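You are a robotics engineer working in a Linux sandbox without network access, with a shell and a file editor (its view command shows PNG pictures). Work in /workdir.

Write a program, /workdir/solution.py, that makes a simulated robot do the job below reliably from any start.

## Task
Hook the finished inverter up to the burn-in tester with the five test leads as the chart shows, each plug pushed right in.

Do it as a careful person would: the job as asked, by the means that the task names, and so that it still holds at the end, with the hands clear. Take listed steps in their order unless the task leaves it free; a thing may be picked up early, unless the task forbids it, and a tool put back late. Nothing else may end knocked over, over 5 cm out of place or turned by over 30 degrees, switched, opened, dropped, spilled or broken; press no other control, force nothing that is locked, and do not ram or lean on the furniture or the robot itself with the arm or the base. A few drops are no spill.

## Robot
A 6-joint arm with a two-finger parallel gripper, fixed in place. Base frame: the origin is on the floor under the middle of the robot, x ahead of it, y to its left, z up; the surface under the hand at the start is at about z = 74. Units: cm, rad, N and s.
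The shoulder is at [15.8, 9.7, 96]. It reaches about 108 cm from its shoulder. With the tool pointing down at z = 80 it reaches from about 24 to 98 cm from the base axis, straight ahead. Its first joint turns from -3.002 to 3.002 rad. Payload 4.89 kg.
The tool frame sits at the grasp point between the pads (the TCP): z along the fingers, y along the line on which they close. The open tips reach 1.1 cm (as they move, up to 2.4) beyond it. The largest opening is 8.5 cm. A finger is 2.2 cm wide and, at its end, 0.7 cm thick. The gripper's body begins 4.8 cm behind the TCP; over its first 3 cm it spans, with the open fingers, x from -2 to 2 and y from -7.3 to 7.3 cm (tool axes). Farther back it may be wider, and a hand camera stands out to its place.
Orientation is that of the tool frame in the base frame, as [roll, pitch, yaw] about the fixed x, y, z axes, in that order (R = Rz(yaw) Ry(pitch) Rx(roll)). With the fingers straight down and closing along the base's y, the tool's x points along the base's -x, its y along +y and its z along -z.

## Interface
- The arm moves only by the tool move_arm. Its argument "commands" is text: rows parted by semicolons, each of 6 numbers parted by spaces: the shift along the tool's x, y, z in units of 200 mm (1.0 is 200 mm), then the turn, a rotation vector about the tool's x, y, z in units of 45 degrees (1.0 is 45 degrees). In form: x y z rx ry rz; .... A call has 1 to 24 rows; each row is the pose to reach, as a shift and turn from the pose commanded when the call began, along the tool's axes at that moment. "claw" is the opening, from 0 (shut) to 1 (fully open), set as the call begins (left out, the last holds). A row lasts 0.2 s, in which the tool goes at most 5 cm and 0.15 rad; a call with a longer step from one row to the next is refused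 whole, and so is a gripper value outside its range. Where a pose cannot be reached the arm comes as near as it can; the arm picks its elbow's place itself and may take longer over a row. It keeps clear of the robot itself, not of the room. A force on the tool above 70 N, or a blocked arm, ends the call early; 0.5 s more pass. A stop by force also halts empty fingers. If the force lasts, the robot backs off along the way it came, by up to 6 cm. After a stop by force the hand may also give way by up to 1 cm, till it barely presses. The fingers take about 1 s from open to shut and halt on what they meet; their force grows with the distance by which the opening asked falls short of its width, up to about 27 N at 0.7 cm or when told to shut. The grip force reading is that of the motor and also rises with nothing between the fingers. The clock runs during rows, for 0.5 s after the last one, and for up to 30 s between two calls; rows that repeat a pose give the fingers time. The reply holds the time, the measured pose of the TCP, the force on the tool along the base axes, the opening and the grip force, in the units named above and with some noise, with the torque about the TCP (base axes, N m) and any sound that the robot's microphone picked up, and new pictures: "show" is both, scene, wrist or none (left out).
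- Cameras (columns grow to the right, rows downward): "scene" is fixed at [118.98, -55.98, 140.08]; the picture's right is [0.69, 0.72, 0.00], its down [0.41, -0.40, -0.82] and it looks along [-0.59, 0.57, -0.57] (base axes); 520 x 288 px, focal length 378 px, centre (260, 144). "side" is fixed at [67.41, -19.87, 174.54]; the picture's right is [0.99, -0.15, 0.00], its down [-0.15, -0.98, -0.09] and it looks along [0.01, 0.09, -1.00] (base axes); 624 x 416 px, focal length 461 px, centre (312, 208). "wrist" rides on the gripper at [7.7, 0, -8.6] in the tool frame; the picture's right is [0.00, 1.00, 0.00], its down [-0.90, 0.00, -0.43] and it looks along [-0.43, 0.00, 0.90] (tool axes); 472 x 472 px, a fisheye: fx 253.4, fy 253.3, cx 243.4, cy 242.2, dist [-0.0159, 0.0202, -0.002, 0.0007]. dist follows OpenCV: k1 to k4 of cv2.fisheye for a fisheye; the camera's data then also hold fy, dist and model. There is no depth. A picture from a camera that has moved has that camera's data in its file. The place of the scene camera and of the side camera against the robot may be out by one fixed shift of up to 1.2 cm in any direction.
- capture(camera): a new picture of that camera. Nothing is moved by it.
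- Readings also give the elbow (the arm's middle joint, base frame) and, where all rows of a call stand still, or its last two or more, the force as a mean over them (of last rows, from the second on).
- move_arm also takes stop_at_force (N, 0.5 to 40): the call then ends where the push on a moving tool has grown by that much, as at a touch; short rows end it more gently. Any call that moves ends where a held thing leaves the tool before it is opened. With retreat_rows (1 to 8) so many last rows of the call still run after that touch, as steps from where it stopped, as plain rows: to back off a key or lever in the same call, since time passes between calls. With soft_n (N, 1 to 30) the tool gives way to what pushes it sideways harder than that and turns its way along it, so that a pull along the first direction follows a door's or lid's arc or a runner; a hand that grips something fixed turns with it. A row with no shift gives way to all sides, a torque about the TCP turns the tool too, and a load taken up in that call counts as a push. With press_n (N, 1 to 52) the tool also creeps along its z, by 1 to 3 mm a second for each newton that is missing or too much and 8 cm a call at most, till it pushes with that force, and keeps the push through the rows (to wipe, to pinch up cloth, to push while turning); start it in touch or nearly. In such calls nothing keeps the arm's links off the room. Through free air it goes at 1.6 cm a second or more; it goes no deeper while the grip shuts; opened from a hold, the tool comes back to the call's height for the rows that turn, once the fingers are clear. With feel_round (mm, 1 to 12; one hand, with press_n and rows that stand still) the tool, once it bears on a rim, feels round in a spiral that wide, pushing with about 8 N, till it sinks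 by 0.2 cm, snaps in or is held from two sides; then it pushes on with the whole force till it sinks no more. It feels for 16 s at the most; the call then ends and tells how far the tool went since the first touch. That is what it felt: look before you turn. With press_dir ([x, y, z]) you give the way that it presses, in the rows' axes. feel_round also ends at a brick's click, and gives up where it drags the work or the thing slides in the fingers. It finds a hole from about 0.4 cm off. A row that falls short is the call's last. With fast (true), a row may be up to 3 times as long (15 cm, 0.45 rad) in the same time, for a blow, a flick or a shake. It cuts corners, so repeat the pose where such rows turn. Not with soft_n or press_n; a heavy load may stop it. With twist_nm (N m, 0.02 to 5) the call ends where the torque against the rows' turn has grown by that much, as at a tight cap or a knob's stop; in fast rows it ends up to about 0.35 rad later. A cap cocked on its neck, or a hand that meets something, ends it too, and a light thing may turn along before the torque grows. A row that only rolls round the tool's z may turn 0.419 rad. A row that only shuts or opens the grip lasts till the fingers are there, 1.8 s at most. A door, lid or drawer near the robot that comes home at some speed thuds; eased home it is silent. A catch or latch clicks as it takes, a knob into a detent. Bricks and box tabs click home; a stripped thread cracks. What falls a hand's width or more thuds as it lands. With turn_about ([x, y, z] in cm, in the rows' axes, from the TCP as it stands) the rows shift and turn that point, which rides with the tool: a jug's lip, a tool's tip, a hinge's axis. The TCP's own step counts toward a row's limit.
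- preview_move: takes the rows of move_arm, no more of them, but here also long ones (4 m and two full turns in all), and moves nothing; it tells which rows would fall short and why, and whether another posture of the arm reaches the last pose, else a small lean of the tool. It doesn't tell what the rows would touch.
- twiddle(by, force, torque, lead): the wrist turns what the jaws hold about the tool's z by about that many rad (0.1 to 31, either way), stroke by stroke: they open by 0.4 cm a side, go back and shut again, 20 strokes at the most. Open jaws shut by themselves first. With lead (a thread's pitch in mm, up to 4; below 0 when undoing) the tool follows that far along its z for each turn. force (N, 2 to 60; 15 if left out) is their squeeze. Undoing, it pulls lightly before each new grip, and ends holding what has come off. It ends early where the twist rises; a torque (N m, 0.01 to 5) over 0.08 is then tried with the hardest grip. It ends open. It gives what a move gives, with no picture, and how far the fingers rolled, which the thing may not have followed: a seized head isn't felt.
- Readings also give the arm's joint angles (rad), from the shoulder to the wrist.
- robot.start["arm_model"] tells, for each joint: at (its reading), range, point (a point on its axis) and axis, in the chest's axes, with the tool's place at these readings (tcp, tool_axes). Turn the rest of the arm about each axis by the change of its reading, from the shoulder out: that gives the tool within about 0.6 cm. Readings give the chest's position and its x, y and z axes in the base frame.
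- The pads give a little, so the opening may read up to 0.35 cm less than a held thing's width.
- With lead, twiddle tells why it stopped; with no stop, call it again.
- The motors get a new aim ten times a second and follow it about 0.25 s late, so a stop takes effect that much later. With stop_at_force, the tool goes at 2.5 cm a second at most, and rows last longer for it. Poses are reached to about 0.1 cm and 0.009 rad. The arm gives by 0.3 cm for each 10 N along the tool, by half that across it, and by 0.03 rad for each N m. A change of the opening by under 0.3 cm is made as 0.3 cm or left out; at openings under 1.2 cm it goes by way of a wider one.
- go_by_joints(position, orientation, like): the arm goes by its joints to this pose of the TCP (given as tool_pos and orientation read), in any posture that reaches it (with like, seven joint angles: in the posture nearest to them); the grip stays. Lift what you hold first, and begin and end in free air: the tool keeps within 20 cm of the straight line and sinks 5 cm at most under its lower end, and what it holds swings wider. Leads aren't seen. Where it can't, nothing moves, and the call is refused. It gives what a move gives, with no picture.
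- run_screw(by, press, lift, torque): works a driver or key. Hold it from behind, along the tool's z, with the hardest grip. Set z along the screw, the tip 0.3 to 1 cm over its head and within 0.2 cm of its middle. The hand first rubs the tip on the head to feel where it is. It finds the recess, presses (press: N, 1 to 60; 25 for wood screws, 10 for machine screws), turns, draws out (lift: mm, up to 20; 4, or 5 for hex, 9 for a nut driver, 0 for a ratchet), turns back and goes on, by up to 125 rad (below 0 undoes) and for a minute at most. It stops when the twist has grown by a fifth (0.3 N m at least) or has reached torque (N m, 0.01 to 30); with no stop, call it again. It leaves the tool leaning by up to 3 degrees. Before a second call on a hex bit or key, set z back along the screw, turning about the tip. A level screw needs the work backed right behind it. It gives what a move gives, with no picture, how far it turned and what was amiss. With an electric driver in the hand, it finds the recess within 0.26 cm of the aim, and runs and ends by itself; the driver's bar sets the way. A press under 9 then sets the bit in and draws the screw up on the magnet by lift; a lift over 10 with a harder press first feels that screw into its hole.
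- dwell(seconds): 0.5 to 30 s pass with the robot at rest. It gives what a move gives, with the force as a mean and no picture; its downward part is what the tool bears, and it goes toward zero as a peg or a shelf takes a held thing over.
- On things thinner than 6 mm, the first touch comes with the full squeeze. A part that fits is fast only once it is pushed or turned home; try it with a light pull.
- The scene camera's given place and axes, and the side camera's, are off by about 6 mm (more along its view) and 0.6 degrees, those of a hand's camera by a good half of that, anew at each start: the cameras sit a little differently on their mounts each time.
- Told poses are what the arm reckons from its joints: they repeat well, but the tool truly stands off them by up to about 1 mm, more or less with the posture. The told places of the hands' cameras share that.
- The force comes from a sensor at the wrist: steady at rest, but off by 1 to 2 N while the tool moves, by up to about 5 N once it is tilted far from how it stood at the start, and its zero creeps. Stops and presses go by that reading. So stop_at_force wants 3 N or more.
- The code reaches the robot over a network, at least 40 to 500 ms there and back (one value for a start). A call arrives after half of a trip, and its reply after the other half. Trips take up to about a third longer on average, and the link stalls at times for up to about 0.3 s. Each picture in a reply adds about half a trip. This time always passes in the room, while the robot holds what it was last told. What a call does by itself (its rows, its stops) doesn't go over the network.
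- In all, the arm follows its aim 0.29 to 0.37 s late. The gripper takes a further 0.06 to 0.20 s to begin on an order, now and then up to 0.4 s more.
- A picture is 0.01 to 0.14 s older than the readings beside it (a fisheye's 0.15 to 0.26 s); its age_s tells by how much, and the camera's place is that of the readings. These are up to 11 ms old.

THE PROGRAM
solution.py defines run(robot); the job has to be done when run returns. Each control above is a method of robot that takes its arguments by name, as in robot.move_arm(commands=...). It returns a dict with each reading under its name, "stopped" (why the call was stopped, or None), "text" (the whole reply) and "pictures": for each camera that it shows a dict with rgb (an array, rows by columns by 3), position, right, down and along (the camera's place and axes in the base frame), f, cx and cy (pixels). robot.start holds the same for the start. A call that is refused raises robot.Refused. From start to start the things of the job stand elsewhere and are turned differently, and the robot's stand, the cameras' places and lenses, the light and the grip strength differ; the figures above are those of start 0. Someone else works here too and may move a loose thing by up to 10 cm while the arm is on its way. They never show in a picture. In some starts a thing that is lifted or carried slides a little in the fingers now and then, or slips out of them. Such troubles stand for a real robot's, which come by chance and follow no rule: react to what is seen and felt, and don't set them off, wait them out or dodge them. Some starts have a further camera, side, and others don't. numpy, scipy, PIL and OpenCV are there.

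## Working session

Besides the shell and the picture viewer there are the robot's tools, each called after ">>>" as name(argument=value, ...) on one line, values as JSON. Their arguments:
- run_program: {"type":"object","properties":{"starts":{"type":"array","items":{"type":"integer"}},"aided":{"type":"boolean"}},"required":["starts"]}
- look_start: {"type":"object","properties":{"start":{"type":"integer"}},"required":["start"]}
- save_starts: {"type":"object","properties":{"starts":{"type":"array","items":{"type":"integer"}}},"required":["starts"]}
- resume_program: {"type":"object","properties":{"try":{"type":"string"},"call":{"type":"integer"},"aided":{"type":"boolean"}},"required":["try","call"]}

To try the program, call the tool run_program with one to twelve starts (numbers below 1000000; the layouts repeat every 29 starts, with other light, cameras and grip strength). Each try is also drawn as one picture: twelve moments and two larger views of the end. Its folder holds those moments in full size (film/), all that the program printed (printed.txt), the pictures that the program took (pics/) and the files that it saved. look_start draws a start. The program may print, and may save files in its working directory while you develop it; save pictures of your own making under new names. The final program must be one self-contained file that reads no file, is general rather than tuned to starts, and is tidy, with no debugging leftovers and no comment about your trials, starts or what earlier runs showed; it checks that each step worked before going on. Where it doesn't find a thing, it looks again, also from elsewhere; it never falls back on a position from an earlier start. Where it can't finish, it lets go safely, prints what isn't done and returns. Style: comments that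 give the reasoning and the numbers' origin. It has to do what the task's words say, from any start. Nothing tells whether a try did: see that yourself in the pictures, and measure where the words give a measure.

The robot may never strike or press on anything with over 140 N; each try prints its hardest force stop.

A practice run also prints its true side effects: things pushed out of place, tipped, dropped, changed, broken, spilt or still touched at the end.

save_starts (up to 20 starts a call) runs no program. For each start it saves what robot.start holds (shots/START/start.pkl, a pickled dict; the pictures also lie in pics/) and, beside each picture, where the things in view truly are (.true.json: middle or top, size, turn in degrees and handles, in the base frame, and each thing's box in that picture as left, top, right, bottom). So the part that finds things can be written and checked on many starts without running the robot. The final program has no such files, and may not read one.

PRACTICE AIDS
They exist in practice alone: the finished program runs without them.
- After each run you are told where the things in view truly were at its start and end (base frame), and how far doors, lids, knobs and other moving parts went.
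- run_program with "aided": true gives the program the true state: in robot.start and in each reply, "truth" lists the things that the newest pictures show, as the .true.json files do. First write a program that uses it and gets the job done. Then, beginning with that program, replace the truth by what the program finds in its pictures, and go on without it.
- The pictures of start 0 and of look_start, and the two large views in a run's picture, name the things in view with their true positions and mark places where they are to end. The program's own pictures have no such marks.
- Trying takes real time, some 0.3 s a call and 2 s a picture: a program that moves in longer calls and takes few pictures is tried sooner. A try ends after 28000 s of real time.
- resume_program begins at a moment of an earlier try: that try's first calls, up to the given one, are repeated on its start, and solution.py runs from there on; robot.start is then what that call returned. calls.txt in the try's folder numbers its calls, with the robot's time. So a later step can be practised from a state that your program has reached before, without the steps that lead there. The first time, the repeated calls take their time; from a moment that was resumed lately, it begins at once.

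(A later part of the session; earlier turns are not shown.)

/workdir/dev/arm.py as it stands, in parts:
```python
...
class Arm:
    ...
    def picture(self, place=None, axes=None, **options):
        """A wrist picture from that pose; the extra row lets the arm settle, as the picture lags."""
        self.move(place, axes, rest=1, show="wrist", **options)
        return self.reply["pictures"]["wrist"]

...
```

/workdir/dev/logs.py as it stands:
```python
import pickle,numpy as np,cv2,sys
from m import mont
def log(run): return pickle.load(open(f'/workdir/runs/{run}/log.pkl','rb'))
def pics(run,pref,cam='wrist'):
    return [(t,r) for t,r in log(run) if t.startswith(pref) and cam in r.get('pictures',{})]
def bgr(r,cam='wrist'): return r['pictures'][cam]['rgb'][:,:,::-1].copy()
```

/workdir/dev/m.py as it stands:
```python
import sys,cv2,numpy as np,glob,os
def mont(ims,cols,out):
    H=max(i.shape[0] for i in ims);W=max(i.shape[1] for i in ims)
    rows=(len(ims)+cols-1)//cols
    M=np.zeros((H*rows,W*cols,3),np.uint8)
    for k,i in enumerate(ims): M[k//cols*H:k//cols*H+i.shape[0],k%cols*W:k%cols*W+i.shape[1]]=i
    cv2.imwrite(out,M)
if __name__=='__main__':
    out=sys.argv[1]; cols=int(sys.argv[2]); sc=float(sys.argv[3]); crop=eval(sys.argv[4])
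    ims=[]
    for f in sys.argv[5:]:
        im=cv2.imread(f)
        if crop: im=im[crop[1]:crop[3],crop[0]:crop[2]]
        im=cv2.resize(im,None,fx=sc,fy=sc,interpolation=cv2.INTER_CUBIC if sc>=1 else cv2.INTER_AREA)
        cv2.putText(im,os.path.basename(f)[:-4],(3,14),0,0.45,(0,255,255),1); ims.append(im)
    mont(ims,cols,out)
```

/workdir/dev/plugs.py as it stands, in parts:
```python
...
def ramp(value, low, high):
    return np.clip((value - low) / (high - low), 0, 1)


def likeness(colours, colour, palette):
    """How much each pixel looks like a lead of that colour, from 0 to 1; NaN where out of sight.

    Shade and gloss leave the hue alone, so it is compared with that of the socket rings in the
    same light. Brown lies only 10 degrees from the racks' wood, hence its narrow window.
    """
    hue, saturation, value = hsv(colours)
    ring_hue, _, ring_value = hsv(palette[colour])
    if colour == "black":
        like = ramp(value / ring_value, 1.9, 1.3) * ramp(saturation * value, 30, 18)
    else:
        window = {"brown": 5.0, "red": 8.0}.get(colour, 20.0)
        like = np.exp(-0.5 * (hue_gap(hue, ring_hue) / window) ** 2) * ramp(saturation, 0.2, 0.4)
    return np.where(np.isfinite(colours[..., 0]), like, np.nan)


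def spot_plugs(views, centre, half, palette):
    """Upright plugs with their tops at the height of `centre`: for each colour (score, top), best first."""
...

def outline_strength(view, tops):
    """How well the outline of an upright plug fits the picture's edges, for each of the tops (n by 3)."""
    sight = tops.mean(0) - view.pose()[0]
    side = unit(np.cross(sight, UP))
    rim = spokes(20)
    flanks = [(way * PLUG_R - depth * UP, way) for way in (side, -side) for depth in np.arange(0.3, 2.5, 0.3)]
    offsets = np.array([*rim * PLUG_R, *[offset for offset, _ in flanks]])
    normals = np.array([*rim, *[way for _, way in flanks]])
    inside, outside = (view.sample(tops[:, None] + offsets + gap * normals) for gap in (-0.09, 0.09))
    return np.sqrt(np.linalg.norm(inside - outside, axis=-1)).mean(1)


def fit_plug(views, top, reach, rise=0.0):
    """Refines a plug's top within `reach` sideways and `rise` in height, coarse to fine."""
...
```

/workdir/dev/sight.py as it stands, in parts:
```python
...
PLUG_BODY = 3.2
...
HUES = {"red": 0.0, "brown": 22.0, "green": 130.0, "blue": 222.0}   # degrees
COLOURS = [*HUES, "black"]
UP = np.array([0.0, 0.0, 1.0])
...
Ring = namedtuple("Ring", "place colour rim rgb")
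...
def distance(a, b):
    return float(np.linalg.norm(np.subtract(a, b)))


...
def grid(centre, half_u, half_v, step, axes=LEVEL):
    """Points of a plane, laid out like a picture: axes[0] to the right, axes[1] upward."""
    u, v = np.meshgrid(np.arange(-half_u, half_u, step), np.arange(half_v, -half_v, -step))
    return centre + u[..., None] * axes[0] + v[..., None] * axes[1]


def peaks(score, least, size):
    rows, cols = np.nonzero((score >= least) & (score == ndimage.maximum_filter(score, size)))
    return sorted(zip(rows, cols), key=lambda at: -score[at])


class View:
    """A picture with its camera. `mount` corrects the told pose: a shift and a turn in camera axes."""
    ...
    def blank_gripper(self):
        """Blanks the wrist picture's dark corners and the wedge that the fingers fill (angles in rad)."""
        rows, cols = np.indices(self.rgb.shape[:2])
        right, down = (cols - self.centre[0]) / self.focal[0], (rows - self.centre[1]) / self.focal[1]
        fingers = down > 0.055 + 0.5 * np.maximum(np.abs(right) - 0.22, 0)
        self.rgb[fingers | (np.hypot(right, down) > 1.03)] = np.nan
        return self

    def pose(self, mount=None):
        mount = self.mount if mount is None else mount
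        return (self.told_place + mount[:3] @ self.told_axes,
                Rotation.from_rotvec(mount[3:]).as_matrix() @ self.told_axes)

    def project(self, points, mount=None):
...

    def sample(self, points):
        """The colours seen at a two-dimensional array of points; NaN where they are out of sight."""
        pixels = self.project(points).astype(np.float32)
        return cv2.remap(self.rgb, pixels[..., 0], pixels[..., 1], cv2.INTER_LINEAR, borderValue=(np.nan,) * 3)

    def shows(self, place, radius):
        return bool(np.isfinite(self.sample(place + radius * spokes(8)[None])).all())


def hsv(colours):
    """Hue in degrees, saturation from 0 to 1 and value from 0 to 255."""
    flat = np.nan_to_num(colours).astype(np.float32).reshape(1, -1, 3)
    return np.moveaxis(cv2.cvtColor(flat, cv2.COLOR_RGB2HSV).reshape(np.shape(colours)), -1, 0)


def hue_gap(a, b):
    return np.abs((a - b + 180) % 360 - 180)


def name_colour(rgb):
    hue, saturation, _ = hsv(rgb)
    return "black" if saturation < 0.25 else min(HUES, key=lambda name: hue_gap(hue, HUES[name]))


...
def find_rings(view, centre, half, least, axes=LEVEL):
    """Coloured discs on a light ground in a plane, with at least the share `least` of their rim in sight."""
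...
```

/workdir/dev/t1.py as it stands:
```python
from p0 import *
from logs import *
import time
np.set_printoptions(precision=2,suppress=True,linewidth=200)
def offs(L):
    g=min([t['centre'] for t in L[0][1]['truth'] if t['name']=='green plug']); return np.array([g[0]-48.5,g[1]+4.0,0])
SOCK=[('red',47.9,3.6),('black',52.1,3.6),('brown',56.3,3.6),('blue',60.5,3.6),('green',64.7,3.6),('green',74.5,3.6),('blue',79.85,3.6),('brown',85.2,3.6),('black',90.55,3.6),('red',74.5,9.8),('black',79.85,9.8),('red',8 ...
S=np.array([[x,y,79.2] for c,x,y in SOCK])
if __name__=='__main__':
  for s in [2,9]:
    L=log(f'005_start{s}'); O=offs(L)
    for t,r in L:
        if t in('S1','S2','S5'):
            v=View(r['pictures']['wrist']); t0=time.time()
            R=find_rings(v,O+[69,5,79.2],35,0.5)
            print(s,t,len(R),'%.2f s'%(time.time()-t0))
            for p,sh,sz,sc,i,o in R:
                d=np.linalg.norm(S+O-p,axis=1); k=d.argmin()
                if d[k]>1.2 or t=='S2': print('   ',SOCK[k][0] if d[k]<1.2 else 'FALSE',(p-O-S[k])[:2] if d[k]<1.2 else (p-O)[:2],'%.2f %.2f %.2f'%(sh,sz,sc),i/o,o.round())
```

>>> run_program(starts=[1,3,7,9,17,27,31,36], aided=true)

```text
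start 1: the program ran to its end; ended at 20 s after 8 calls; force stops 0; side effects: none; picture: runs/006_start1/film.png
truly, at the start (base frame, cm): red test lead middle [69.0, -19.7, 75.1]; red plug middle [48.5, -19.8, 76.9], turned 0.0 degrees; red plug middle [89.5, -19.8, 76.9], turned 180.0 degrees; black test lead middle [69.0, -16.9, 75.0]; black plug middle [45.9, -17.1, 76.9], turned 0.0 degrees; black plug middle [92.1, -17.1, 76.9], turned 180.0 degrees; brown test lead middle [69.0, -14.3, 75.1]; brown plug middle [48.5, -14.4, 76.9], turned 0.0 degrees; brown plug middle [89.5, -14.4, 76.9], turned 180.0 degrees; blue test lead middle [69.0, -11.5, 75.0]; blue plug middle [45.9, -11.7, 76.9], turned 0.0 degrees; blue plug middle [92.1, -11.7, 76.9], turned -180.0 degrees; green test lead middle [69.0, -8.9, 75.1]; green plug middle [48.5, -9.0, 76.9], turned 0.0 degrees; green plug middle [89.5, -9.0, 76.9], turned 180.0 degrees; finished inverter middle [55.5, 1.6, 76.6], turned 0.0 degrees
truly, at the end (base frame, cm): red test lead middle [69.0, -19.7, 75.1]; red plug middle [48.5, -19.8, 76.9], turned 0.0 degrees; red plug middle [89.5, -19.8, 76.9], turned 180.0 degrees; black test lead middle [69.0, -16.9, 75.0]; black plug middle [45.9, -17.1, 76.9], turned 0.0 degrees; black plug middle [92.1, -17.1, 76.9], turned 180.0 degrees; brown test lead middle [69.0, -14.3, 75.1]; brown plug middle [48.5, -14.4, 76.9], turned 0.0 degrees; brown plug middle [89.5, -14.4, 76.9], turned 180.0 degrees; blue test lead middle [69.0, -11.5, 75.0]; blue plug middle [45.9, -11.7, 76.9], turned 0.0 degrees; blue plug middle [92.1, -11.7, 76.9], turned -180.0 degrees; green test lead middle [69.0, -8.9, 75.1]; green plug middle [48.5, -9.0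, 76.9], turned 0.0 degrees; green plug middle [89.5, -9.0, 76.9], turned 180.0 degrees; burn-in tester middle [82.5, 1.6, 76.6], turned 0.0 degrees
9 12 [70.39422113  0.28109384 79.2       ] 0.3687411037320345
1 [68.5  2.5 97.9] None 7.2
2 [ 78.3 -12.3  90.8] None 9.6
3 [ 56.5 -12.2  91.5] None 11.7
4 [64.3 -7.7 90. ] None 14.9
5 [69.9 -4.7 95.4] None 17.2
6 [84.9 -2.4 94. ] None 20.0

start 3: the program ran to its end; ended at 21 s after 8 calls; force stops 0; side effects: none; picture: runs/006_start3/film.png
truly, at the start (base frame, cm): red test lead middle [74.0, -14.7, 75.1]; red plug middle [53.5, -14.8, 76.9], turned 0.0 degrees; red plug middle [94.5, -14.8, 76.9], turned 180.0 degrees; black test lead middle [74.0, -12.0, 75.0]; black plug middle [50.9, -12.1, 76.9], turned 0.0 degrees; black plug middle [97.1, -12.1, 76.9], turned 180.0 degrees; brown test lead middle [74.0, -9.3, 75.1]; brown plug middle [53.5, -9.4, 76.9], turned 0.0 degrees; brown plug middle [94.5, -9.4, 76.9], turned 180.0 degrees; blue test lead middle [74.0, -6.6, 75.0]; blue plug middle [50.9, -6.7, 76.9], turned 0.0 degrees; blue plug middle [97.1, -6.7, 76.9], turned 180.0 degrees; green test lead middle [74.0, -3.9, 75.1]; green plug middle [53.5, -4.0, 76.9], turned 0.0 degrees; green plug middle [94.5, -4.0, 76.9], turned 180.0 degrees; finished inverter middle [60.5, 6.6, 76.6], turned 0.0 degrees
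truly, at the end (base frame, cm): red test lead middle [74.0, -14.7, 75.1]; red plug middle [53.5, -14.8, 76.9], turned 0.0 degrees; red plug middle [94.5, -14.8, 76.9], turned 180.0 degrees; black test lead middle [74.0, -12.0, 75.0]; black plug middle [50.9, -12.1, 76.9], turned 0.0 degrees; black plug middle [97.1, -12.1, 76.9], turned 180.0 degrees; brown test lead middle [74.0, -9.3, 75.1]; brown plug middle [53.5, -9.4, 76.9], turned 0.0 degrees; brown plug middle [94.5, -9.4, 76.9], turned 180.0 degrees; blue test lead middle [74.0, -6.6, 75.0]; blue plug middle [50.9, -6.7, 76.9], turned 0.0 degrees; blue plug middle [97.1, -6.7, 76.9], turned 180.0 degrees; green test lead middle [74.0, -3.9, 75.1]; green plug middle [53.5, -4.0, 76.9], turned 0.0 degrees; green plug middle [94.5, -4.0, 76.9], turned 180.0 degrees; burn-in tester middle [87.5, 6.6, 76.6], turned 0.0 degrees
12 12 [75.91426594  4.69689693 79.2       ] 0.5342602233805565
1 [73.9  6.9 97.9] None 7.8
2 [83.8 -7.9 90.9] None 10.2
3 [62.1 -7.8 91.5] None 12.5
4 [69.8 -3.3 90.1] None 15.7
5 [75.4 -0.2 95.5] None 18.2
6 [90.4  2.  94. ] None 21.0

start 7: the program ran to its end; ended at 22 s after 8 calls; force stops 0; side effects: none; picture: runs/006_start7/film.png
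truly, at the start (base frame, cm): red test lead middle [79.0, -9.7, 75.1]; red plug middle [58.5, -9.8, 76.9], turned 0.0 degrees; red plug middle [99.5, -9.8, 76.9], turned 180.0 degrees; black test lead middle [79.0, -6.9, 75.0]; black plug middle [55.9, -7.1, 76.9], turned 0.0 degrees; black plug middle [102.1, -7.1, 76.9], turned 180.0 degrees; brown test lead middle [79.0, -4.3, 75.1]; brown plug middle [58.5, -4.4, 76.9], turned 0.0 degrees; brown plug middle [99.5, -4.4, 76.9], turned 180.0 degrees; blue test lead middle [79.0, -1.5, 75.0]; blue plug middle [55.9, -1.7, 76.9], turned 0.0 degrees; blue plug middle [102.1, -1.7, 76.9], turned -180.0 degrees; green test lead middle [79.0, 1.1, 75.1]; green plug middle [58.5, 1.0, 76.9], turned 0.0 degrees; green plug middle [99.5, 1.0, 76.9], turned 180.0 degrees; finished inverter middle [65.5, 11.6, 76.6], turned 0.0 degrees
truly, at the end (base frame, cm): red test lead middle [79.0, -9.7, 75.1]; red plug middle [58.5, -9.8, 76.9], turned 0.0 degrees; red plug middle [99.5, -9.8, 76.9], turned 180.0 degrees; black test lead middle [79.0, -6.9, 75.0]; black plug middle [55.9, -7.1, 76.9], turned 0.0 degrees; black plug middle [102.1, -7.1, 76.9], turned 180.0 degrees; brown test lead middle [79.0, -4.3, 75.1]; brown plug middle [58.5, -4.4, 76.9], turned 0.0 degrees; brown plug middle [99.5, -4.4, 76.9], turned 180.0 degrees; blue test lead middle [79.0, -1.5, 75.0]; blue plug middle [55.9, -1.7, 76.9], turned 0.0 degrees; blue plug middle [102.1, -1.7, 76.9], turned -180.0 degrees; green test lead middle [79.0, 1.1, 75.1]; green plug middle [58.5, 1.0, 76.9], turned 0.0 degrees; green plug middle [99.5, 1.0, 76.9], turned 180.0 degrees; burn-in tester middle [92.5, 11.6, 76.6], turned 0.0 degrees
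12 12 [80.65895617  9.82190488 79.2       ] 0.27676279215620525
1 [78.7 12.1 97.8] None 8.0
2 [88.5 -2.8 90.8] None 10.6
3 [66.7 -2.7 91.5] None 13.0
4 [74.6  1.9 90. ] None 16.4
5 [80.2  4.9 95.4] None 19.0
6 [95.2  7.1 93.9] None 22.0

start 9: the program ran to its end; ended at 20 s after 8 calls; force stops 0; side effects: none; picture: runs/006_start9/film.png
truly, at the start (base frame, cm): red test lead middle [79.0, -14.7, 75.1]; red plug middle [58.5, -14.8, 76.9], turned 0.0 degrees; red plug middle [99.5, -14.8, 76.9], turned 180.0 degrees; black test lead middle [79.0, -11.9, 75.0]; black plug middle [55.9, -12.1, 76.9], turned 0.0 degrees; black plug middle [102.1, -12.1, 76.9], turned 180.0 degrees; brown test lead middle [79.0, -9.3, 75.1]; brown plug middle [58.5, -9.4, 76.9], turned 0.0 degrees; brown plug middle [99.5, -9.4, 76.9], turned 180.0 degrees; blue test lead middle [79.0, -6.5, 75.0]; blue plug middle [55.9, -6.7, 76.9], turned 0.0 degrees; blue plug middle [102.1, -6.7, 76.9], turned -180.0 degrees; green test lead middle [79.0, -3.9, 75.1]; green plug middle [58.5, -4.0, 76.9], turned 0.0 degrees; green plug middle [99.5, -4.0, 76.9], turned 180.0 degrees; finished inverter middle [65.5, 6.6, 76.6], turned 0.0 degrees
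truly, at the end (base frame, cm): red test lead middle [79.0, -14.7, 75.1]; red plug middle [58.5, -14.8, 76.9], turned 0.0 degrees; red plug middle [99.5, -14.8, 76.9], turned 180.0 degrees; black test lead middle [79.0, -11.9, 75.0]; black plug middle [55.9, -12.1, 76.9], turned 0.0 degrees; black plug middle [102.1, -12.1, 76.9], turned 180.0 degrees; brown test lead middle [79.0, -9.3, 75.1]; brown plug middle [58.5, -9.4, 76.9], turned 0.0 degrees; brown plug middle [99.5, -9.4, 76.9], turned 180.0 degrees; blue test lead middle [79.0, -6.5, 75.0]; blue plug middle [55.9, -6.7, 76.9], turned 0.0 degrees; blue plug middle [102.1, -6.7, 76.9], turned -180.0 degrees; green test lead middle [79.0, -3.9, 75.1]; green plug middle [58.5, -4.0, 76.9], turned 0.0 degrees; green plug middle [99.5, -4.0, 76.9], turned 180.0 degrees; burn-in tester middle [92.5, 6.6, 76.6], turned 0.0 degrees
11 12 [80.71095943  5.10320939 79.2       ] 0.04479362267134945
1 [78.8  7.3 97.9] None 7.3
2 [88.5 -7.5 90.8] None 9.6
3 [66.8 -7.3 91.6] None 11.6
4 [74.6 -2.8 90.1] None 14.6
5 [80.2  0.1 95.5] None 16.8
6 [95.3  2.3 93.9] None 19.5

start 17: the program ran to its end; ended at 22 s after 8 calls; force stops 0; side effects: none; picture: runs/006_start17/film.png
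truly, at the start (base frame, cm): red test lead middle [79.0, -14.7, 75.1]; red plug middle [58.5, -14.8, 76.9], turned 0.0 degrees; red plug middle [99.5, -14.8, 76.9], turned 180.0 degrees; black test lead middle [79.0, -11.9, 75.0]; black plug middle [55.9, -12.1, 76.9], turned 0.0 degrees; black plug middle [102.1, -12.1, 76.9], turned 180.0 degrees; brown test lead middle [79.0, -9.3, 75.1]; brown plug middle [58.5, -9.4, 76.9], turned 0.0 degrees; brown plug middle [99.5, -9.4, 76.9], turned 180.0 degrees; blue test lead middle [79.0, -6.5, 75.0]; blue plug middle [55.9, -6.7, 76.9], turned 0.0 degrees; blue plug middle [102.1, -6.7, 76.9], turned -180.0 degrees; green test lead middle [79.0, -3.9, 75.1]; green plug middle [58.5, -4.0, 76.9], turned 0.0 degrees; green plug middle [99.5, -4.0, 76.9], turned 180.0 degrees
truly, at the end (base frame, cm): red test lead middle [79.0, -14.7, 75.1]; red plug middle [58.5, -14.8, 76.9], turned 0.0 degrees; red plug middle [99.5, -14.8, 76.9], turned 180.0 degrees; black test lead middle [79.0, -11.9, 75.0]; black plug middle [55.9, -12.1, 76.9], turned 0.0 degrees; black plug middle [102.1, -12.1, 76.9], turned 180.0 degrees; brown test lead middle [79.0, -9.3, 75.1]; brown plug middle [58.5, -9.4, 76.9], turned 0.0 degrees; brown plug middle [99.5, -9.4, 76.9], turned 180.0 degrees; blue test lead middle [79.0, -6.5, 75.0]; blue plug middle [55.9, -6.7, 76.9], turned 0.0 degrees; blue plug middle [102.1, -6.7, 76.9], turned -180.0 degrees; green test lead middle [79.0, -3.9, 75.1]; green plug middle [58.5, -4.0, 76.9], turned 0.0 degrees; green plug middle [99.5, -4.0, 76.9], turned 180.0 degrees; burn-in tester middle [92.5, 6.6, 76.6], turned 0.0 degrees
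12 12 [80.93641548  5.82094529 79.2       ] -0.10747804055436916
1 [79.   8.1 97.9] None 7.7
2 [88.7 -6.8 90.8] None 10.3
3 [66.9 -6.5 91.6] None 12.7
4 [74.7 -2.1 90.1] None 16.1
5 [80.4  0.9 95.5] None 18.8
6 [95.4  3.  94. ] None 21.8

start 27: the program ran to its end; ended at 21 s after 8 calls; force stops 0; side effects: none; picture: runs/006_start27/film.png
truly, at the start (base frame, cm): red test lead middle [79.0, -14.7, 75.1]; red plug middle [58.5, -14.8, 76.9], turned 0.0 degrees; red plug middle [99.5, -14.8, 76.9], turned 180.0 degrees; black test lead middle [79.0, -12.0, 75.0]; black plug middle [55.9, -12.1, 76.9], turned 0.0 degrees; black plug middle [102.1, -12.1, 76.9], turned 180.0 degrees; brown test lead middle [79.0, -9.3, 75.1]; brown plug middle [58.5, -9.4, 76.9], turned 0.0 degrees; brown plug middle [99.5, -9.4, 76.9], turned 180.0 degrees; blue test lead middle [79.0, -6.6, 75.0]; blue plug middle [55.9, -6.7, 76.9], turned 0.0 degrees; blue plug middle [102.1, -6.7, 76.9], turned 180.0 degrees; green test lead middle [79.0, -3.9, 75.1]; green plug middle [58.5, -4.0, 76.9], turned 0.0 degrees; green plug middle [99.5, -4.0, 76.9], turned 180.0 degrees; door lever middle [18.9, 37.2, 102.1], turned to -0.0 degrees (shut 0.0, open 40.0)
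truly, at the end (base frame, cm): red test lead middle [79.0, -14.7, 75.1]; red plug middle [58.5, -14.8, 76.9], turned 0.0 degrees; red plug middle [99.5, -14.8, 76.9], turned 180.0 degrees; black test lead middle [79.0, -12.0, 75.0]; black plug middle [55.9, -12.1, 76.9], turned 0.0 degrees; black plug middle [102.1, -12.1, 76.9], turned 180.0 degrees; brown test lead middle [79.0, -9.3, 75.1]; brown plug middle [58.5, -9.4, 76.9], turned 0.0 degrees; brown plug middle [99.5, -9.4, 76.9], turned 180.0 degrees; blue test lead middle [79.0, -6.6, 75.0]; blue plug middle [55.9, -6.7, 76.9], turned 0.0 degrees; blue plug middle [102.1, -6.7, 76.9], turned 180.0 degrees; green test lead middle [79.0, -3.9, 75.1]; green plug middle [58.5, -4.0, 76.9], turned 0.0 degrees; green plug middle [99.5, -4.0, 76.9], turned 180.0 degrees; burn-in tester middle [92.5, 6.6, 76.6], turned 0.0 degrees
truly, parts that move: door lever turns from 0 (shut) to 40 (open) degrees: -0 at the start, -0 to -0 on the way, -0 at the end
8 13 [80.50100798  6.78001037 79.2       ] -0.12481690483039642
1 [78.5  9.  97.8] None 7.3
2 [88.3 -5.9 90.8] None 9.8
3 [66.5 -5.6 91.5] None 12.0
4 [74.3 -1.1 90. ] None 15.3
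5 [79.9  1.9 95.4] None 17.7
6 [95.   3.9 93.9] None 20.5

start 31: the program ran to its end; ended at 18 s after 8 calls; force stops 0; side effects: none; picture: runs/006_start31/film.png
truly, at the start (base frame, cm): red test lead middle [79.0, -4.7, 75.1]; red plug middle [58.5, -4.8, 76.9], turned 0.0 degrees; red plug middle [99.5, -4.8, 76.9], turned 180.0 degrees; black test lead middle [79.0, -1.9, 75.0]; black plug middle [55.9, -2.1, 76.9], turned 0.0 degrees; black plug middle [102.1, -2.1, 76.9], turned 180.0 degrees; brown test lead middle [79.0, 0.7, 75.1]; brown plug middle [58.5, 0.6, 76.9], turned 0.0 degrees; brown plug middle [99.5, 0.6, 76.9], turned 180.0 degrees; blue test lead middle [79.0, 3.5, 75.0]; blue plug middle [55.9, 3.3, 76.9], turned 0.0 degrees; blue plug middle [102.1, 3.3, 76.9], turned -180.0 degrees; green test lead middle [79.0, 6.1, 75.1]; green plug middle [58.5, 6.0, 76.9], turned 0.0 degrees; green plug middle [99.5, 6.0, 76.9], turned 180.0 degrees; door lever middle [18.9, 47.2, 102.1], turned to -0.0 degrees (shut 0.0, open 40.0)
truly, at the end (base frame, cm): red test lead middle [79.0, -4.7, 75.1]; red plug middle [58.5, -4.8, 76.9], turned 0.0 degrees; red plug middle [99.5, -4.8, 76.9], turned 180.0 degrees; black test lead middle [79.0, -1.9, 75.0]; black plug middle [55.9, -2.1, 76.9], turned 0.0 degrees; black plug middle [102.1, -2.1, 76.9], turned 180.0 degrees; brown test lead middle [79.0, 0.7, 75.1]; brown plug middle [58.5, 0.6, 76.9], turned 0.0 degrees; brown plug middle [99.5, 0.6, 76.9], turned 180.0 degrees; blue test lead middle [79.0, 3.5, 75.0]; blue plug middle [55.9, 3.3, 76.9], turned 0.0 degrees; blue plug middle [102.1, 3.3, 76.9], turned -180.0 degrees; green test lead middle [79.0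, 6.1, 75.1]; green plug middle [58.5, 6.0, 76.9], turned 0.0 degrees; green plug middle [99.5, 6.0, 76.9], turned 180.0 degrees; burn-in tester middle [92.5, 16.6, 76.6], turned 0.0 degrees
truly, parts that move: door lever turns from 0 (shut) to 40 (open) degrees: -0 at the start, -0 to -0 on the way, -0 at the end
10 12 [80.8994418  15.39267531 79.2       ] -0.011631001554064824
1 [79.  17.6 97.8] None 6.6
2 [88.7  2.7 90.7] None 8.8
3 [66.9  3.  91.5] None 10.7
4 [74.7  7.5 90. ] None 13.7
5 [80.4 10.4 95.5] None 15.8
6 [95.4 12.6 93.9] None 18.3

start 36: the program ran to its end; ended at 22 s after 8 calls; force stops 0; side effects: none; picture: runs/006_start36/film.png
truly, at the start (base frame, cm): red test lead middle [79.0, -9.7, 75.1]; red plug middle [58.5, -9.8, 76.9], turned 0.0 degrees; red plug middle [99.5, -9.8, 76.9], turned 180.0 degrees; black test lead middle [79.0, -7.0, 75.0]; black plug middle [55.9, -7.1, 76.9], turned 0.0 degrees; black plug middle [102.1, -7.1, 76.9], turned 180.0 degrees; brown test lead middle [79.0, -4.3, 75.1]; brown plug middle [58.5, -4.4, 76.9], turned 0.0 degrees; brown plug middle [99.5, -4.4, 76.9], turned 180.0 degrees; blue test lead middle [79.0, -1.6, 75.0]; blue plug middle [55.9, -1.7, 76.9], turned 0.0 degrees; blue plug middle [102.1, -1.7, 76.9], turned 180.0 degrees; green test lead middle [79.0, 1.1, 75.1]; green plug middle [58.5, 1.0, 76.9], turned 0.0 degrees; green plug middle [99.5, 1.0, 76.9], turned 180.0 degrees; finished inverter middle [65.5, 11.6, 76.6], turned 0.0 degrees
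truly, at the end (base frame, cm): red test lead middle [79.0, -9.7, 75.1]; red plug middle [58.5, -9.8, 76.9], turned 0.0 degrees; red plug middle [99.5, -9.8, 76.9], turned 180.0 degrees; black test lead middle [79.0, -7.0, 75.0]; black plug middle [55.9, -7.1, 76.9], turned 0.0 degrees; black plug middle [102.1, -7.1, 76.9], turned 180.0 degrees; brown test lead middle [79.0, -4.3, 75.1]; brown plug middle [58.5, -4.4, 76.9], turned 0.0 degrees; brown plug middle [99.5, -4.4, 76.9], turned 180.0 degrees; blue test lead middle [79.0, -1.6, 75.0]; blue plug middle [55.9, -1.7, 76.9], turned 0.0 degrees; blue plug middle [102.1, -1.7, 76.9], turned 180.0 degrees; green test lead middle [79.0, 1.1, 75.1]; green plug middle [58.5, 1.0, 76.9], turned 0.0 degrees; green plug middle [99.5, 1.0, 76.9], turned 180.0 degrees; burn-in tester middle [92.5, 11.6, 76.6], turned 0.0 degrees
12 12 [80.97636078 10.37726935 79.2       ] -0.24084946989722766
1 [79.  12.6 97.9] None 8.0
2 [88.7 -2.3 90.8] None 10.4
3 [66.9 -1.9 91.5] None 12.7
4 [74.7  2.4 90.1] None 15.9
5 [80.4  5.4 95.4] None 18.4
6 [95.5  7.5 94. ] None 21.3
```

```bash
cd /workdir/dev; python3 - <<'E'
from logs import *
from sight import *
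L=log('006_start27')
ims=[]
for t,r in L[1:]:
    v=View(r['pictures']['wrist']).blank_gripper(); im=bgr(r); im[np.isnan(v.rgb[...,0])]//=2; im[np.isnan(v.rgb[...,0]),2]+=60
    ims.append(im[:360])
mont(ims,4,'/workdir/view/a.png')
E
```

```text
(no output)
```

View /workdir/view/a.png

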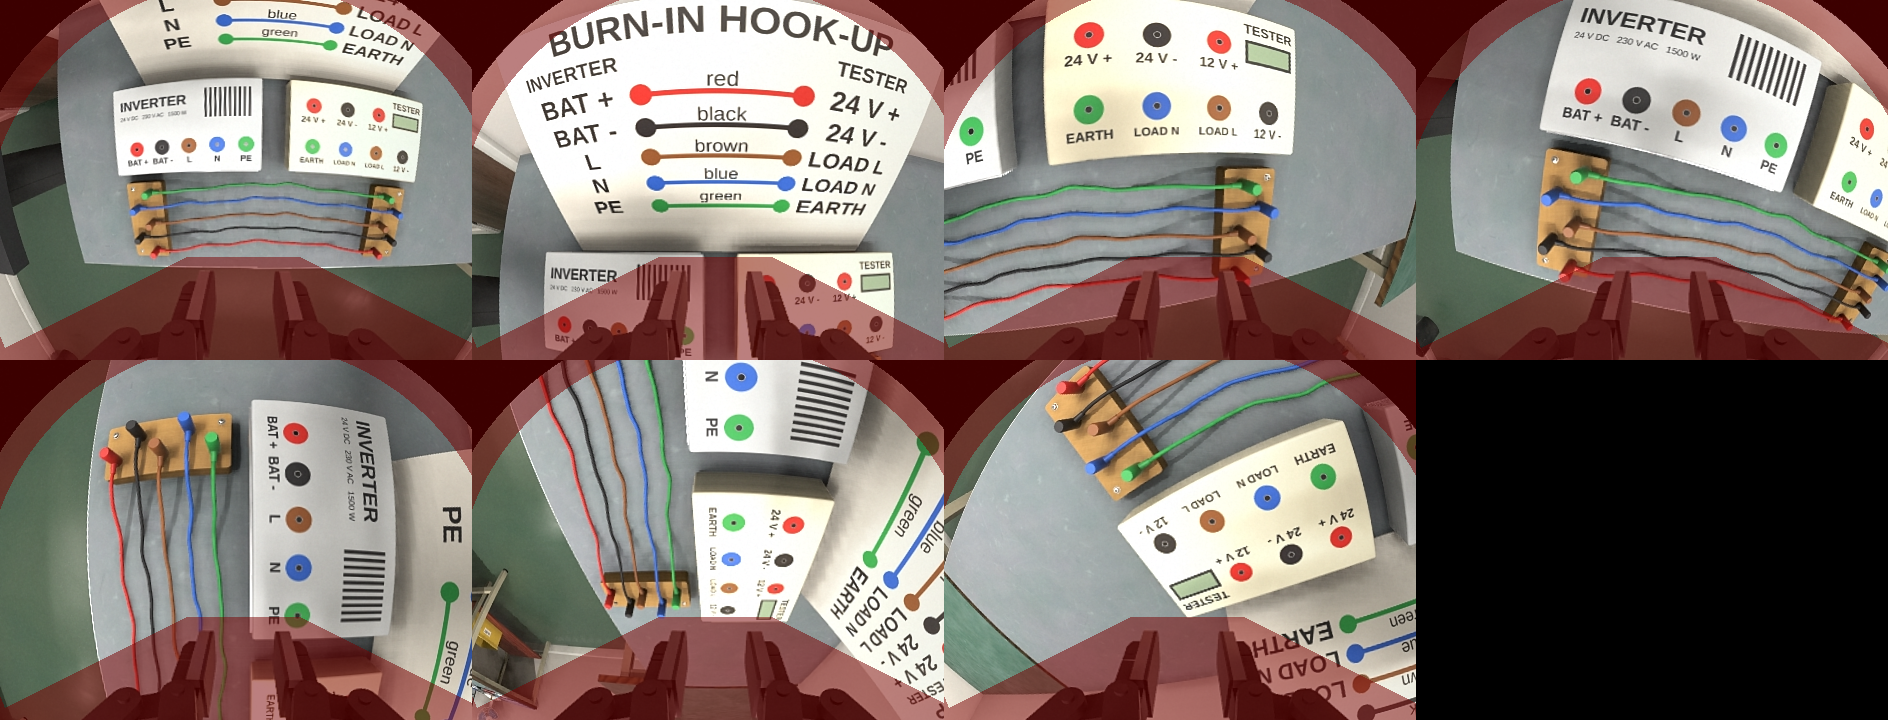

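```bash
cd /workdir/dev; sed -i 's/np.hypot(right, down) > 1.03/np.hypot(right, down) > 1.1/' sight.py; cat > calib.py <<'E'
from sight import *


def calibrate(views, centre):
    """Finds the socket rings in several wrist views and fits them together with the camera's mount.

    The told camera pose is some 0.35 cm and 0.4 degrees off, too much for a 0.4 cm hole. Seen with
    the hand turned different ways, the rings only agree for the true mount. Gives the rings and
    the mount, or None if the views contradict each other, as when a box was moved meanwhile.
    """
    mount = views[0].mount
    for _ in range(2):
        tracks = []         # for each ring: {view index: sighting}
        for index, view in enumerate(views):
            view.mount = mount
            for ring in find_rings(view, centre, 36, 0.85):
                near = [track for track in tracks if index not in track
                        and min(distance(ring.place, other.place) for other in track.values()) < 1.5]
                if near:
                    near[0][index] = ring
                else:
                    tracks.append({index: ring})
        # The chart's dots lie in another plane, so they fall on another place in each view.
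        tracks = [track for track in tracks if len(track) >= 3]
        if len(tracks) < 2 * len(COLOURS):
            return None
        seen = [[k for k, track in enumerate(tracks) if index in track] for index in range(len(views))]
        pixels = [view.project(np.reshape([tracks[k][index].place for k in seen[index]], (-1, 3)))
                  for index, view in enumerate(views)]

        def places(guess):
            return np.c_[guess[7:].reshape(-1, 2), np.full(len(tracks), guess[6])]

        def misses(guess):
            return np.concatenate([(view.project(places(guess)[ks], guess[:6]) - at).ravel()
                                   for view, ks, at in zip(views, seen, pixels)])

        start = np.r_[mount, centre[2], np.ravel([next(iter(track.values())).place[:2] for track in tracks])]
        spread = np.repeat([0.35, 0.007], 3)
        best = least_squares(lambda guess: np.r_[misses(guess) / 0.2, guess[:6] / spread], start,
                             loss="soft_l1", x_scale="jac").x
        mount, centre = best[:6], np.r_[centre[:2], best[6]]
    for view in views:
        view.mount = mount
    # Rims are fitted to about 0.2 px, and a ring that stood still shows in the first and last view.
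    last = len(views) - 1
    if np.percentile(np.abs(misses(best)), 90) > 1.0 or not all(0 in track and last in track for track in tracks):
        return None
    colours = [np.median([ring.rgb for ring in track.values()], 0) for track in tracks]
    return [Ring(place, name_colour(rgb), 1.0, rgb) for place, rgb in zip(places(best), colours)], mount
E
cat > t7.py <<'E'
from plugs import *
from calib import *
from logs import *
from t1 import offs,S,SOCK
import time
def load(s):
    L=log(f'006_start{s}'); O=offs(L)
    views=[View(r['pictures']['wrist']).blank_gripper() for t,r in L[1:]]
    views.append(View(L[1][1]['pictures']['wrist']).blank_gripper())
    rings,m=calibrate(views,O+[71,5,79.2])
    return L,O,views[:-1],rings
STARTS=[1,3,7,9,17,27,31,36]
if __name__=='__main__':
  D={}
  for s in STARTS:
    t0=time.time(); L,O,views,rings=D[s]=load(s)
    k=[np.linalg.norm(S+O-r.place,axis=1).argmin() for r in rings]
    e=np.array([r.place for r in rings])-S[k]-O
    print(s,len(rings),all(SOCK[i][0]==r.colour for i,r in zip(k,rings)),e.mean(0),e.std(0),views[0].mount[:3],'%.1f s'%(time.time()-t0))
  pickle.dump(D,open('/tmp/D.pkl','wb'))
E
python3 t7.py
cat > t8.py <<'E'
from t7 import *
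D=pickle.load(open('/tmp/D.pkl','rb'))
res={}
for s in STARTS:
    L,O,views,rings=D[s]
    pal={c:np.median([r.rgb for r in rings if r.colour==c],0) for c in COLOURS}
    z=rings[0].place[2]+0.2
    F=spot_plugs(views,O+[71,0,z],36,pal)
    for c in COLOURS:
        T=np.array([t['centre'] for t in L[0][1]['truth'] if t['name']==c+' plug'])+[0,0,2.5]
        for a,p in F[c][:8]:
            if min(distance(p,r.place) for r in rings)<2.5: continue
            vs=[v for v in views if v.shows(p,1.5)]
            if not vs: continue
            q=fit_plug(vs,p,0.5); o=np.nanmean([outline_strength(v,q[None]) for v in vs])
            d=np.linalg.norm(T-q,axis=1)
            res.setdefault((c,d.min()<1),[]).append((a,o,a*o,len(vs),*(q-T[d.argmin()])[:2],*(q-O)[:2]))
for k,v in sorted(res.items()):
    v=np.array(v)
    if k[1]: print(k,len(v),'min',v[:,:4].min(0),'max',v[:,:4].max(0),'err',np.abs(v[:,4:6]).max(0))
    else: print(k,len(v),'max',v[:,:4].max(0),'worst at',v[v[:,2].argmax(),[0,1,6,7]])
E
python3 t8.py
```

```text
1 12 True [-0.09  0.05 -0.04] [0.03 0.01 0.  ] [0.18 0.08 0.14] 1.4 s
3 12 True [ 0.05 -0.04 -0.08] [0.08 0.02 0.  ] [ 0.07 -0.36 -0.02] 1.4 s
7 12 True [ 0.   -0.07 -0.  ] [0.04 0.04 0.  ] [ 0.23 -0.19 -0.12] 1.4 s
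9 12 True [0.01 0.03 0.  ] [0.02 0.04 0.  ] [ 0.26 -0.07 -0.61] 1.4 s
17 12 True [-0.04  0.06 -0.07] [0.04 0.03 0.  ] [0.31 0.01 0.3 ] 1.4 s
27 12 True [-0.07 -0.   -0.05] [0.05 0.02 0.  ] [0.18 0.05 0.55] 1.4 s
31 12 True [-0.08  0.03 -0.02] [0.03 0.02 0.  ] [-0.12 -0.1   0.47] 1.4 s
36 12 True [-0.02 -0.01 -0.22] [0.08 0.06 0.  ] [-0.    0.16  0.56] 1.4 s
('black', np.False_) 35 max [0.57 6.79 3.71 4.  ] worst at [ 0.55  6.79 46.78 -1.19]
('black', np.True_) 14 min [0.4  6.64 2.91 3.  ] max [0.76 9.53 6.57 5.  ] err [0.22 0.16]
('blue', np.False_) 31 max [0.67 6.12 4.09 4.  ] worst at [ 0.67  6.12 59.74 23.46]
('blue', np.True_) 16 min [0.7  6.26 4.77 3.  ] max [0.83 8.96 7.12 3.  ] err [0.21 0.19]
('brown', np.False_) 32 max [0.44 6.87 2.38 5.  ] worst at [ 0.44  5.4  58.65 27.66]
('brown', np.True_) 16 min [0.46 4.9  2.31 3.  ] max [0.67 7.73 4.95 5.  ] err [0.26 0.2 ]
('green', np.False_) 32 max [0.45 5.14 2.17 5.  ] worst at [ 0.42  5.14 60.78 20.11]
('green', np.True_) 16 min [0.58 5.54 3.66 3.  ] max [0.84 8.09 6.01 4.  ] err [0.19 0.16]
('red', np.False_) 24 max [0.24 4.71 0.82 2.  ] worst at [  0.2    4.06  79.35 -12.38]
('red', np.True_) 16 min [0.66 5.74 4.21 2.  ] max [0.79 8.75 6.73 3.  ] err [0.16 0.25]
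```

```bash
cd /workdir/dev; cat > t9.py <<'E'
from t7 import *
D=pickle.load(open('/tmp/D.pkl','rb'))
ims=[]
for s in STARTS:
    L,O,views,rings=D[s]
    pal={c:np.median([r.rgb for r in rings if r.colour==c],0) for c in COLOURS}
    print(s,pal['black'].round(),end=' ')
    if s not in (1,7,27,36): continue
    for k,at in [(0,45.9),(3,45.9),(4,45.9),(0,92.1),(2,92.1),(5,92.1),(6,92.1)]:
        c=views[k].sample(grid(O+[at,-12.1,79.4],4,3,0.04))
        l=np.nan_to_num(likeness(c,'black',pal))
        ims.append(np.vstack([np.nan_to_num(c)[...,::-1],np.dstack([l*255]*3)[30:120]]).astype(np.uint8))
mont(ims,7,'/workdir/view/a.png')
E
python3 t9.py
```

```text
1 [66. 62. 57.] 3 [73. 70. 68.] 7 [70. 61. 56.] 9 [61. 53. 52.] 17 [87. 80. 73.] 27 [86. 77. 70.] 31 [101.  96.  94.] 36 [95. 83. 75.] 
```

View /workdir/view/a.png

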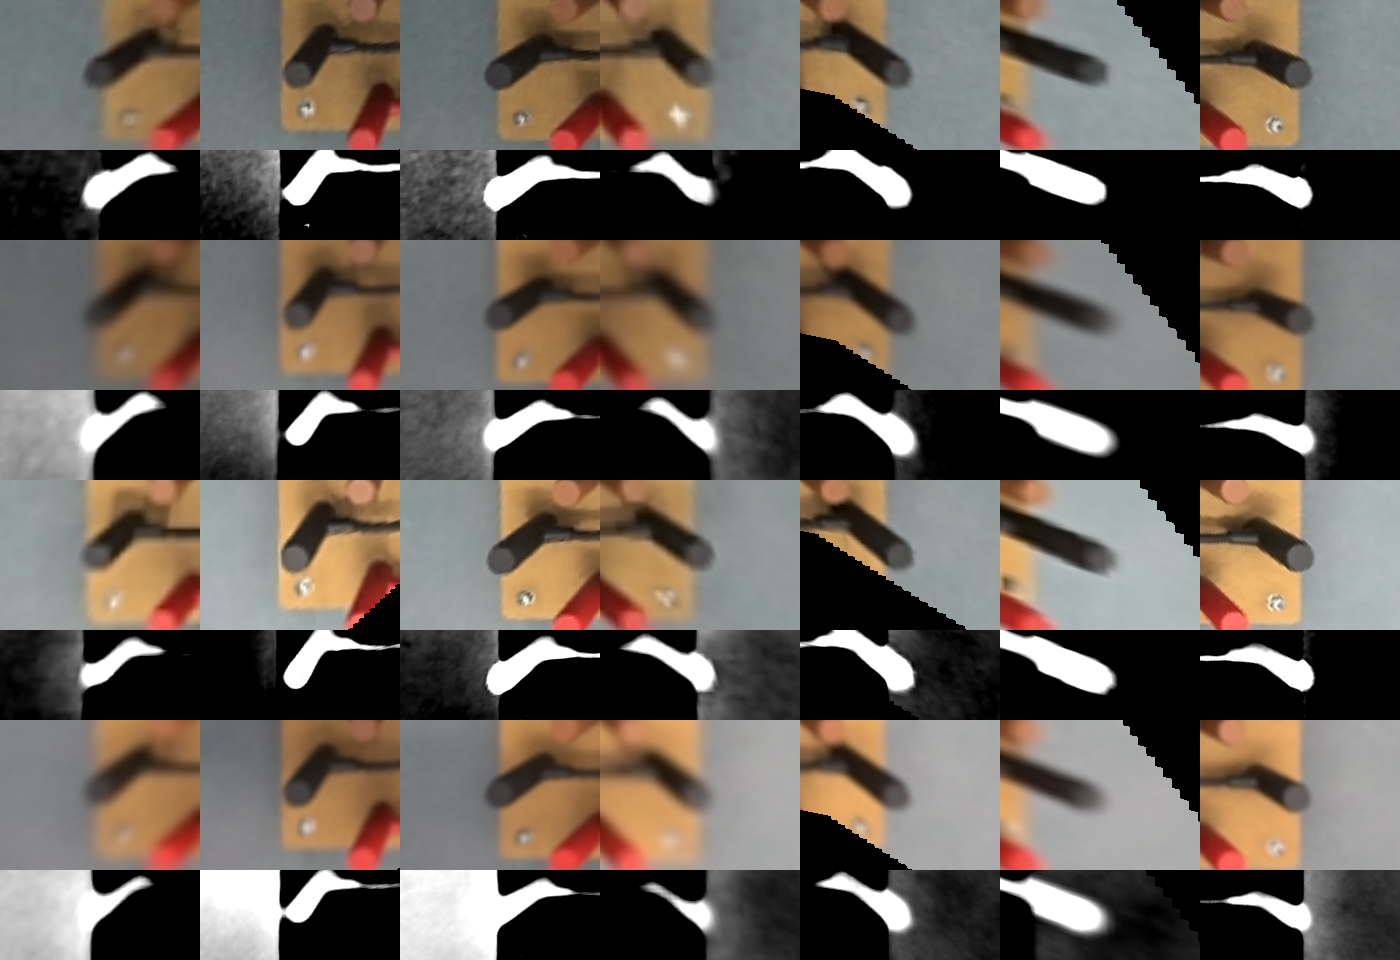

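```bash
cd /workdir/dev; python3 - <<'E'
s=open('plugs.py').read()
a=s.index('def likeness'); b=s.index('def outline_strength')
s=s[:a]+'''def likeness(picture, colour, hues, step):
    """How much each pixel of a flattened picture looks like that colour, 0 to 1; NaN out of sight.

    Shade and gloss leave the hue alone, so it is compared with `hues`, taken from the socket rings
    in the same light. Black has no hue: it is what is grey and darker than its surroundings.
    """
    hue, saturation, value = hsv(picture)
    if colour == "black":
        around = ndimage.grey_closing(value, round(2.2 / step))     # wipes out anything as thin as a plug
        like = ramp(value / (around + 1), 0.9, 0.7) * ramp(saturation, 0.5, 0.35)
    else:
        like = np.exp(-0.5 * (hue_gap(hue, hues[colour]) / HUE_WINDOWS[colour]) ** 2) * ramp(saturation, 0.2, 0.4)
    return np.where(np.isfinite(picture[..., 0]), like, np.nan)


def spot_racked_plugs(views, tops, step, hues):
    """Which of a grid of places are tops of plugs in a rack: for each colour (score, top), best first."""
    radius = np.linalg.norm(grid(np.zeros(3), 1.4, 1.5, step), axis=-1)
    core, halo = radius < 0.5, (radius > 0.9) & (radius < 1.35)
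    core, halo = core / core.sum(), halo / halo.sum()
    scores = {colour: [] for colour in COLOURS}
    for view in views:
        layers = [view.sample(tops - depth * UP) for depth in (0.0, 0.9, 1.8)]
        on_wood = ramp(ndimage.correlate(likeness(view.sample(tops - PLUG_BODY * UP), "wood", hues, step), halo), 0, 0.3)
        for colour in COLOURS:
            like = [likeness(layer, colour, hues, step) for layer in layers]
            # A plug fills its core at every height; a cable is too thin and a ring or shadow too wide.
            filled = np.min([ndimage.correlate(layer, core) for layer in like], 0)
            scores[colour].append((filled - ndimage.correlate(like[0], halo)) * on_wood)
    found = {}
    for colour, maps in scores.items():
        score = np.nansum(maps, 0) / np.maximum(np.isfinite(maps).sum(0), 2)
        found[colour] = [(float(score[at]), tops[at]) for at in peaks(score, 0.05, 11)]
    return found


'''+s[b:]
s=s.replace("from sight import *\n","from sight import *\nHUE_WINDOWS = {'red': 8.0, 'brown': 5.0, 'wood': 6.0, 'green': 20.0, 'blue': 20.0}\n")
open('plugs.py','w').write(s)
s=open('t8.py').read()
s=s.replace("    z=rings","    hues={c:hsv(pal[c])[0] for c in HUES}; hues['wood']=hues['brown']+12\n    z=rings").replace("spot_plugs(views,O+[71,0,z],36,pal)","spot_racked_plugs(views,grid(O+[71,0,z],36,30,0.2),0.2,hues)").replace("            if min(distance(p,r.place) for r in rings)<2.5: continue\n","")
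open('t8.py','w').write(s)
E
time python3 t8.py
```

```text
('black', np.False_) 48 max [0.5  6.49 2.94 5.  ] worst at [ 0.49  5.96 90.53 -1.11]
('black', np.True_) 16 min [0.25 6.64 1.8  3.  ] max [0.75 9.53 7.   5.  ] err [0.22 0.16]
('blue', np.False_) 21 max [0.22 5.52 1.02 5.  ] worst at [ 0.22  4.64 51.28 -5.87]
('blue', np.True_) 16 min [0.7  6.26 4.77 3.  ] max [0.83 8.96 7.12 3.  ] err [0.21 0.19]
('brown', np.False_) 48 max [0.27 7.41 1.35 5.  ] worst at [  0.22   6.11  46.2  -11.72]
('brown', np.True_) 16 min [0.46 4.9  2.31 3.  ] max [0.67 7.73 4.95 5.  ] err [0.26 0.2 ]
('green', np.False_) 1 max [0.08 4.66 0.37 5.  ] worst at [ 0.08  4.66 86.33 -3.8 ]
('green', np.True_) 16 min [0.58 5.54 3.66 3.  ] max [0.84 8.09 6.01 4.  ] err [0.19 0.16]
('red', np.False_) 6 max [0.07 5.79 0.37 5.  ] worst at [ 0.07  5.03 48.28 -9.44]
('red', np.True_) 16 min [0.66 5.74 4.21 2.  ] max [0.79 8.75 6.73 3.  ] err [0.16 0.25]
real	0m9.158s
user	0m8.987s
sys	0m0.611s
```

```bash
cd /workdir/dev; python3 - <<'E'
s=open('plugs.py').read()
a=s.index('def likeness'); b=s.index('def outline_strength')
s=s[:a]+'''def likeness(rgb, colour, hues):
    """A measure that is about 1 higher on a lead of that colour than beside it; NaN out of sight.

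    Shade and gloss leave the hue alone, so it is compared with `hues`, taken from the socket rings
    in the same light. Black has no hue: it is darker and greyer than all that is round it.
    """
    hue, saturation, value = hsv(rgb)
    if colour == "black":
        like = -2.0 * np.log(value * (1 + saturation) + 8)
    else:
        like = np.exp(-0.5 * (hue_gap(hue, hues[colour]) / HUE_WINDOWS[colour]) ** 2) * ramp(saturation, 0.2, 0.4)
    return np.where(np.isfinite(rgb[..., 0]), like, np.nan).astype(np.float32)


def upright_score(views, tops, colour, hues):
    """How clearly a plug of that colour stands under each of a grid of tops, from 0 to 1.

    It has to stand out from the ground to its left, to its right and beyond its top, in every
    view: neither a cable, a ring nor a strip of shadow does that.
    """
    scores = []
    for view in views:
        like = likeness(view.rgb, colour, hues)
        side = np.cross(tops - view.pose()[0], UP)
        side /= np.linalg.norm(side, axis=-1, keepdims=True)
        beyond = np.cross(UP, side)

        def contrast(depth, way):
            inside, outside = (view.sample(tops - depth * UP + reach * way, like) for reach in (0.3, 1.0))
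            return np.clip(inside - outside, -1, 1)

        flanks = [np.mean([contrast(depth, way) for depth in (0.2, 1.0, 1.8)], 0) for way in (side, -side)]
        scores.append(np.min([*flanks, contrast(0.0, beyond)], 0))
    return np.nansum(scores, 0) / np.maximum(np.isfinite(scores).sum(0), min(len(views), 2))


'''+s[b:]
open('plugs.py','w').write(s)
s=open('sight.py').read()
s=s.replace("def sample(self, points):","def sample(self, points, image=None):").replace("return cv2.remap(self.rgb, pixels[..., 0], pixels[..., 1], cv2.INTER_LINEAR, borderValue=(np.nan,) * 3)","return cv2.remap(self.rgb if image is None else image, pixels[..., 0], pixels[..., 1], cv2.INTER_LINEAR,\n                         borderValue=(np.nan,) * 3)")
open('sight.py','w').write(s)
s=open('t8.py').read()
s=s.replace("    F=spot_racked_plugs(views,grid(O+[71,0,z],36,30,0.2),0.2,hues)\n","""    tops=grid(O+[71,-12,z],36,15,0.25); F={}
    for c in COLOURS:
        sc=upright_score(views,tops,c,hues); F[c]=[(sc[at],tops[at]) for at in peaks(sc,0.02,9)]
""")
open('t8.py','w').write(s)
E
time python3 t8.py
```

```text
('black', np.False_) 43 max [0.8  7.69 5.41 5.  ] worst at [ 0.7   7.68 91.78 -6.64]
('black', np.True_) 21 min [0.84 6.39 5.45 3.  ] max [1.   9.53 9.38 5.  ] err [0.57 0.29]
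('blue', np.False_) 48 max [0.29 7.48 2.17 5.  ] worst at [ 0.29  7.48 60.84  3.27]
('blue', np.True_) 16 min [0.75 6.27 5.26 3.  ] max [0.99 8.96 8.5  3.  ] err [0.23 0.19]
('brown', np.False_) 48 max [0.35 7.2  2.5  5.  ] worst at [ 0.35  7.2  56.15  3.02]
('brown', np.True_) 16 min [0.5  4.9  2.86 3.  ] max [0.72 7.73 5.53 5.  ] err [0.26 0.2 ]
('green', np.False_) 47 max [0.31 6.94 1.84 5.  ] worst at [ 0.31  6.   74.3   3.09]
('green', np.True_) 16 min [0.56 5.54 3.53 3.  ] max [0.96 8.09 6.96 4.  ] err [0.19 0.17]
('red', np.False_) 48 max [0.26 7.97 0.96 3.  ] worst at [  0.26   3.67  83.2  -13.51]
('red', np.True_) 16 min [0.79 5.74 5.08 2.  ] max [0.96 8.75 8.09 3.  ] err [0.16 0.25]
real	0m11.332s
user	0m11.320s
sys	0m0.212s
```

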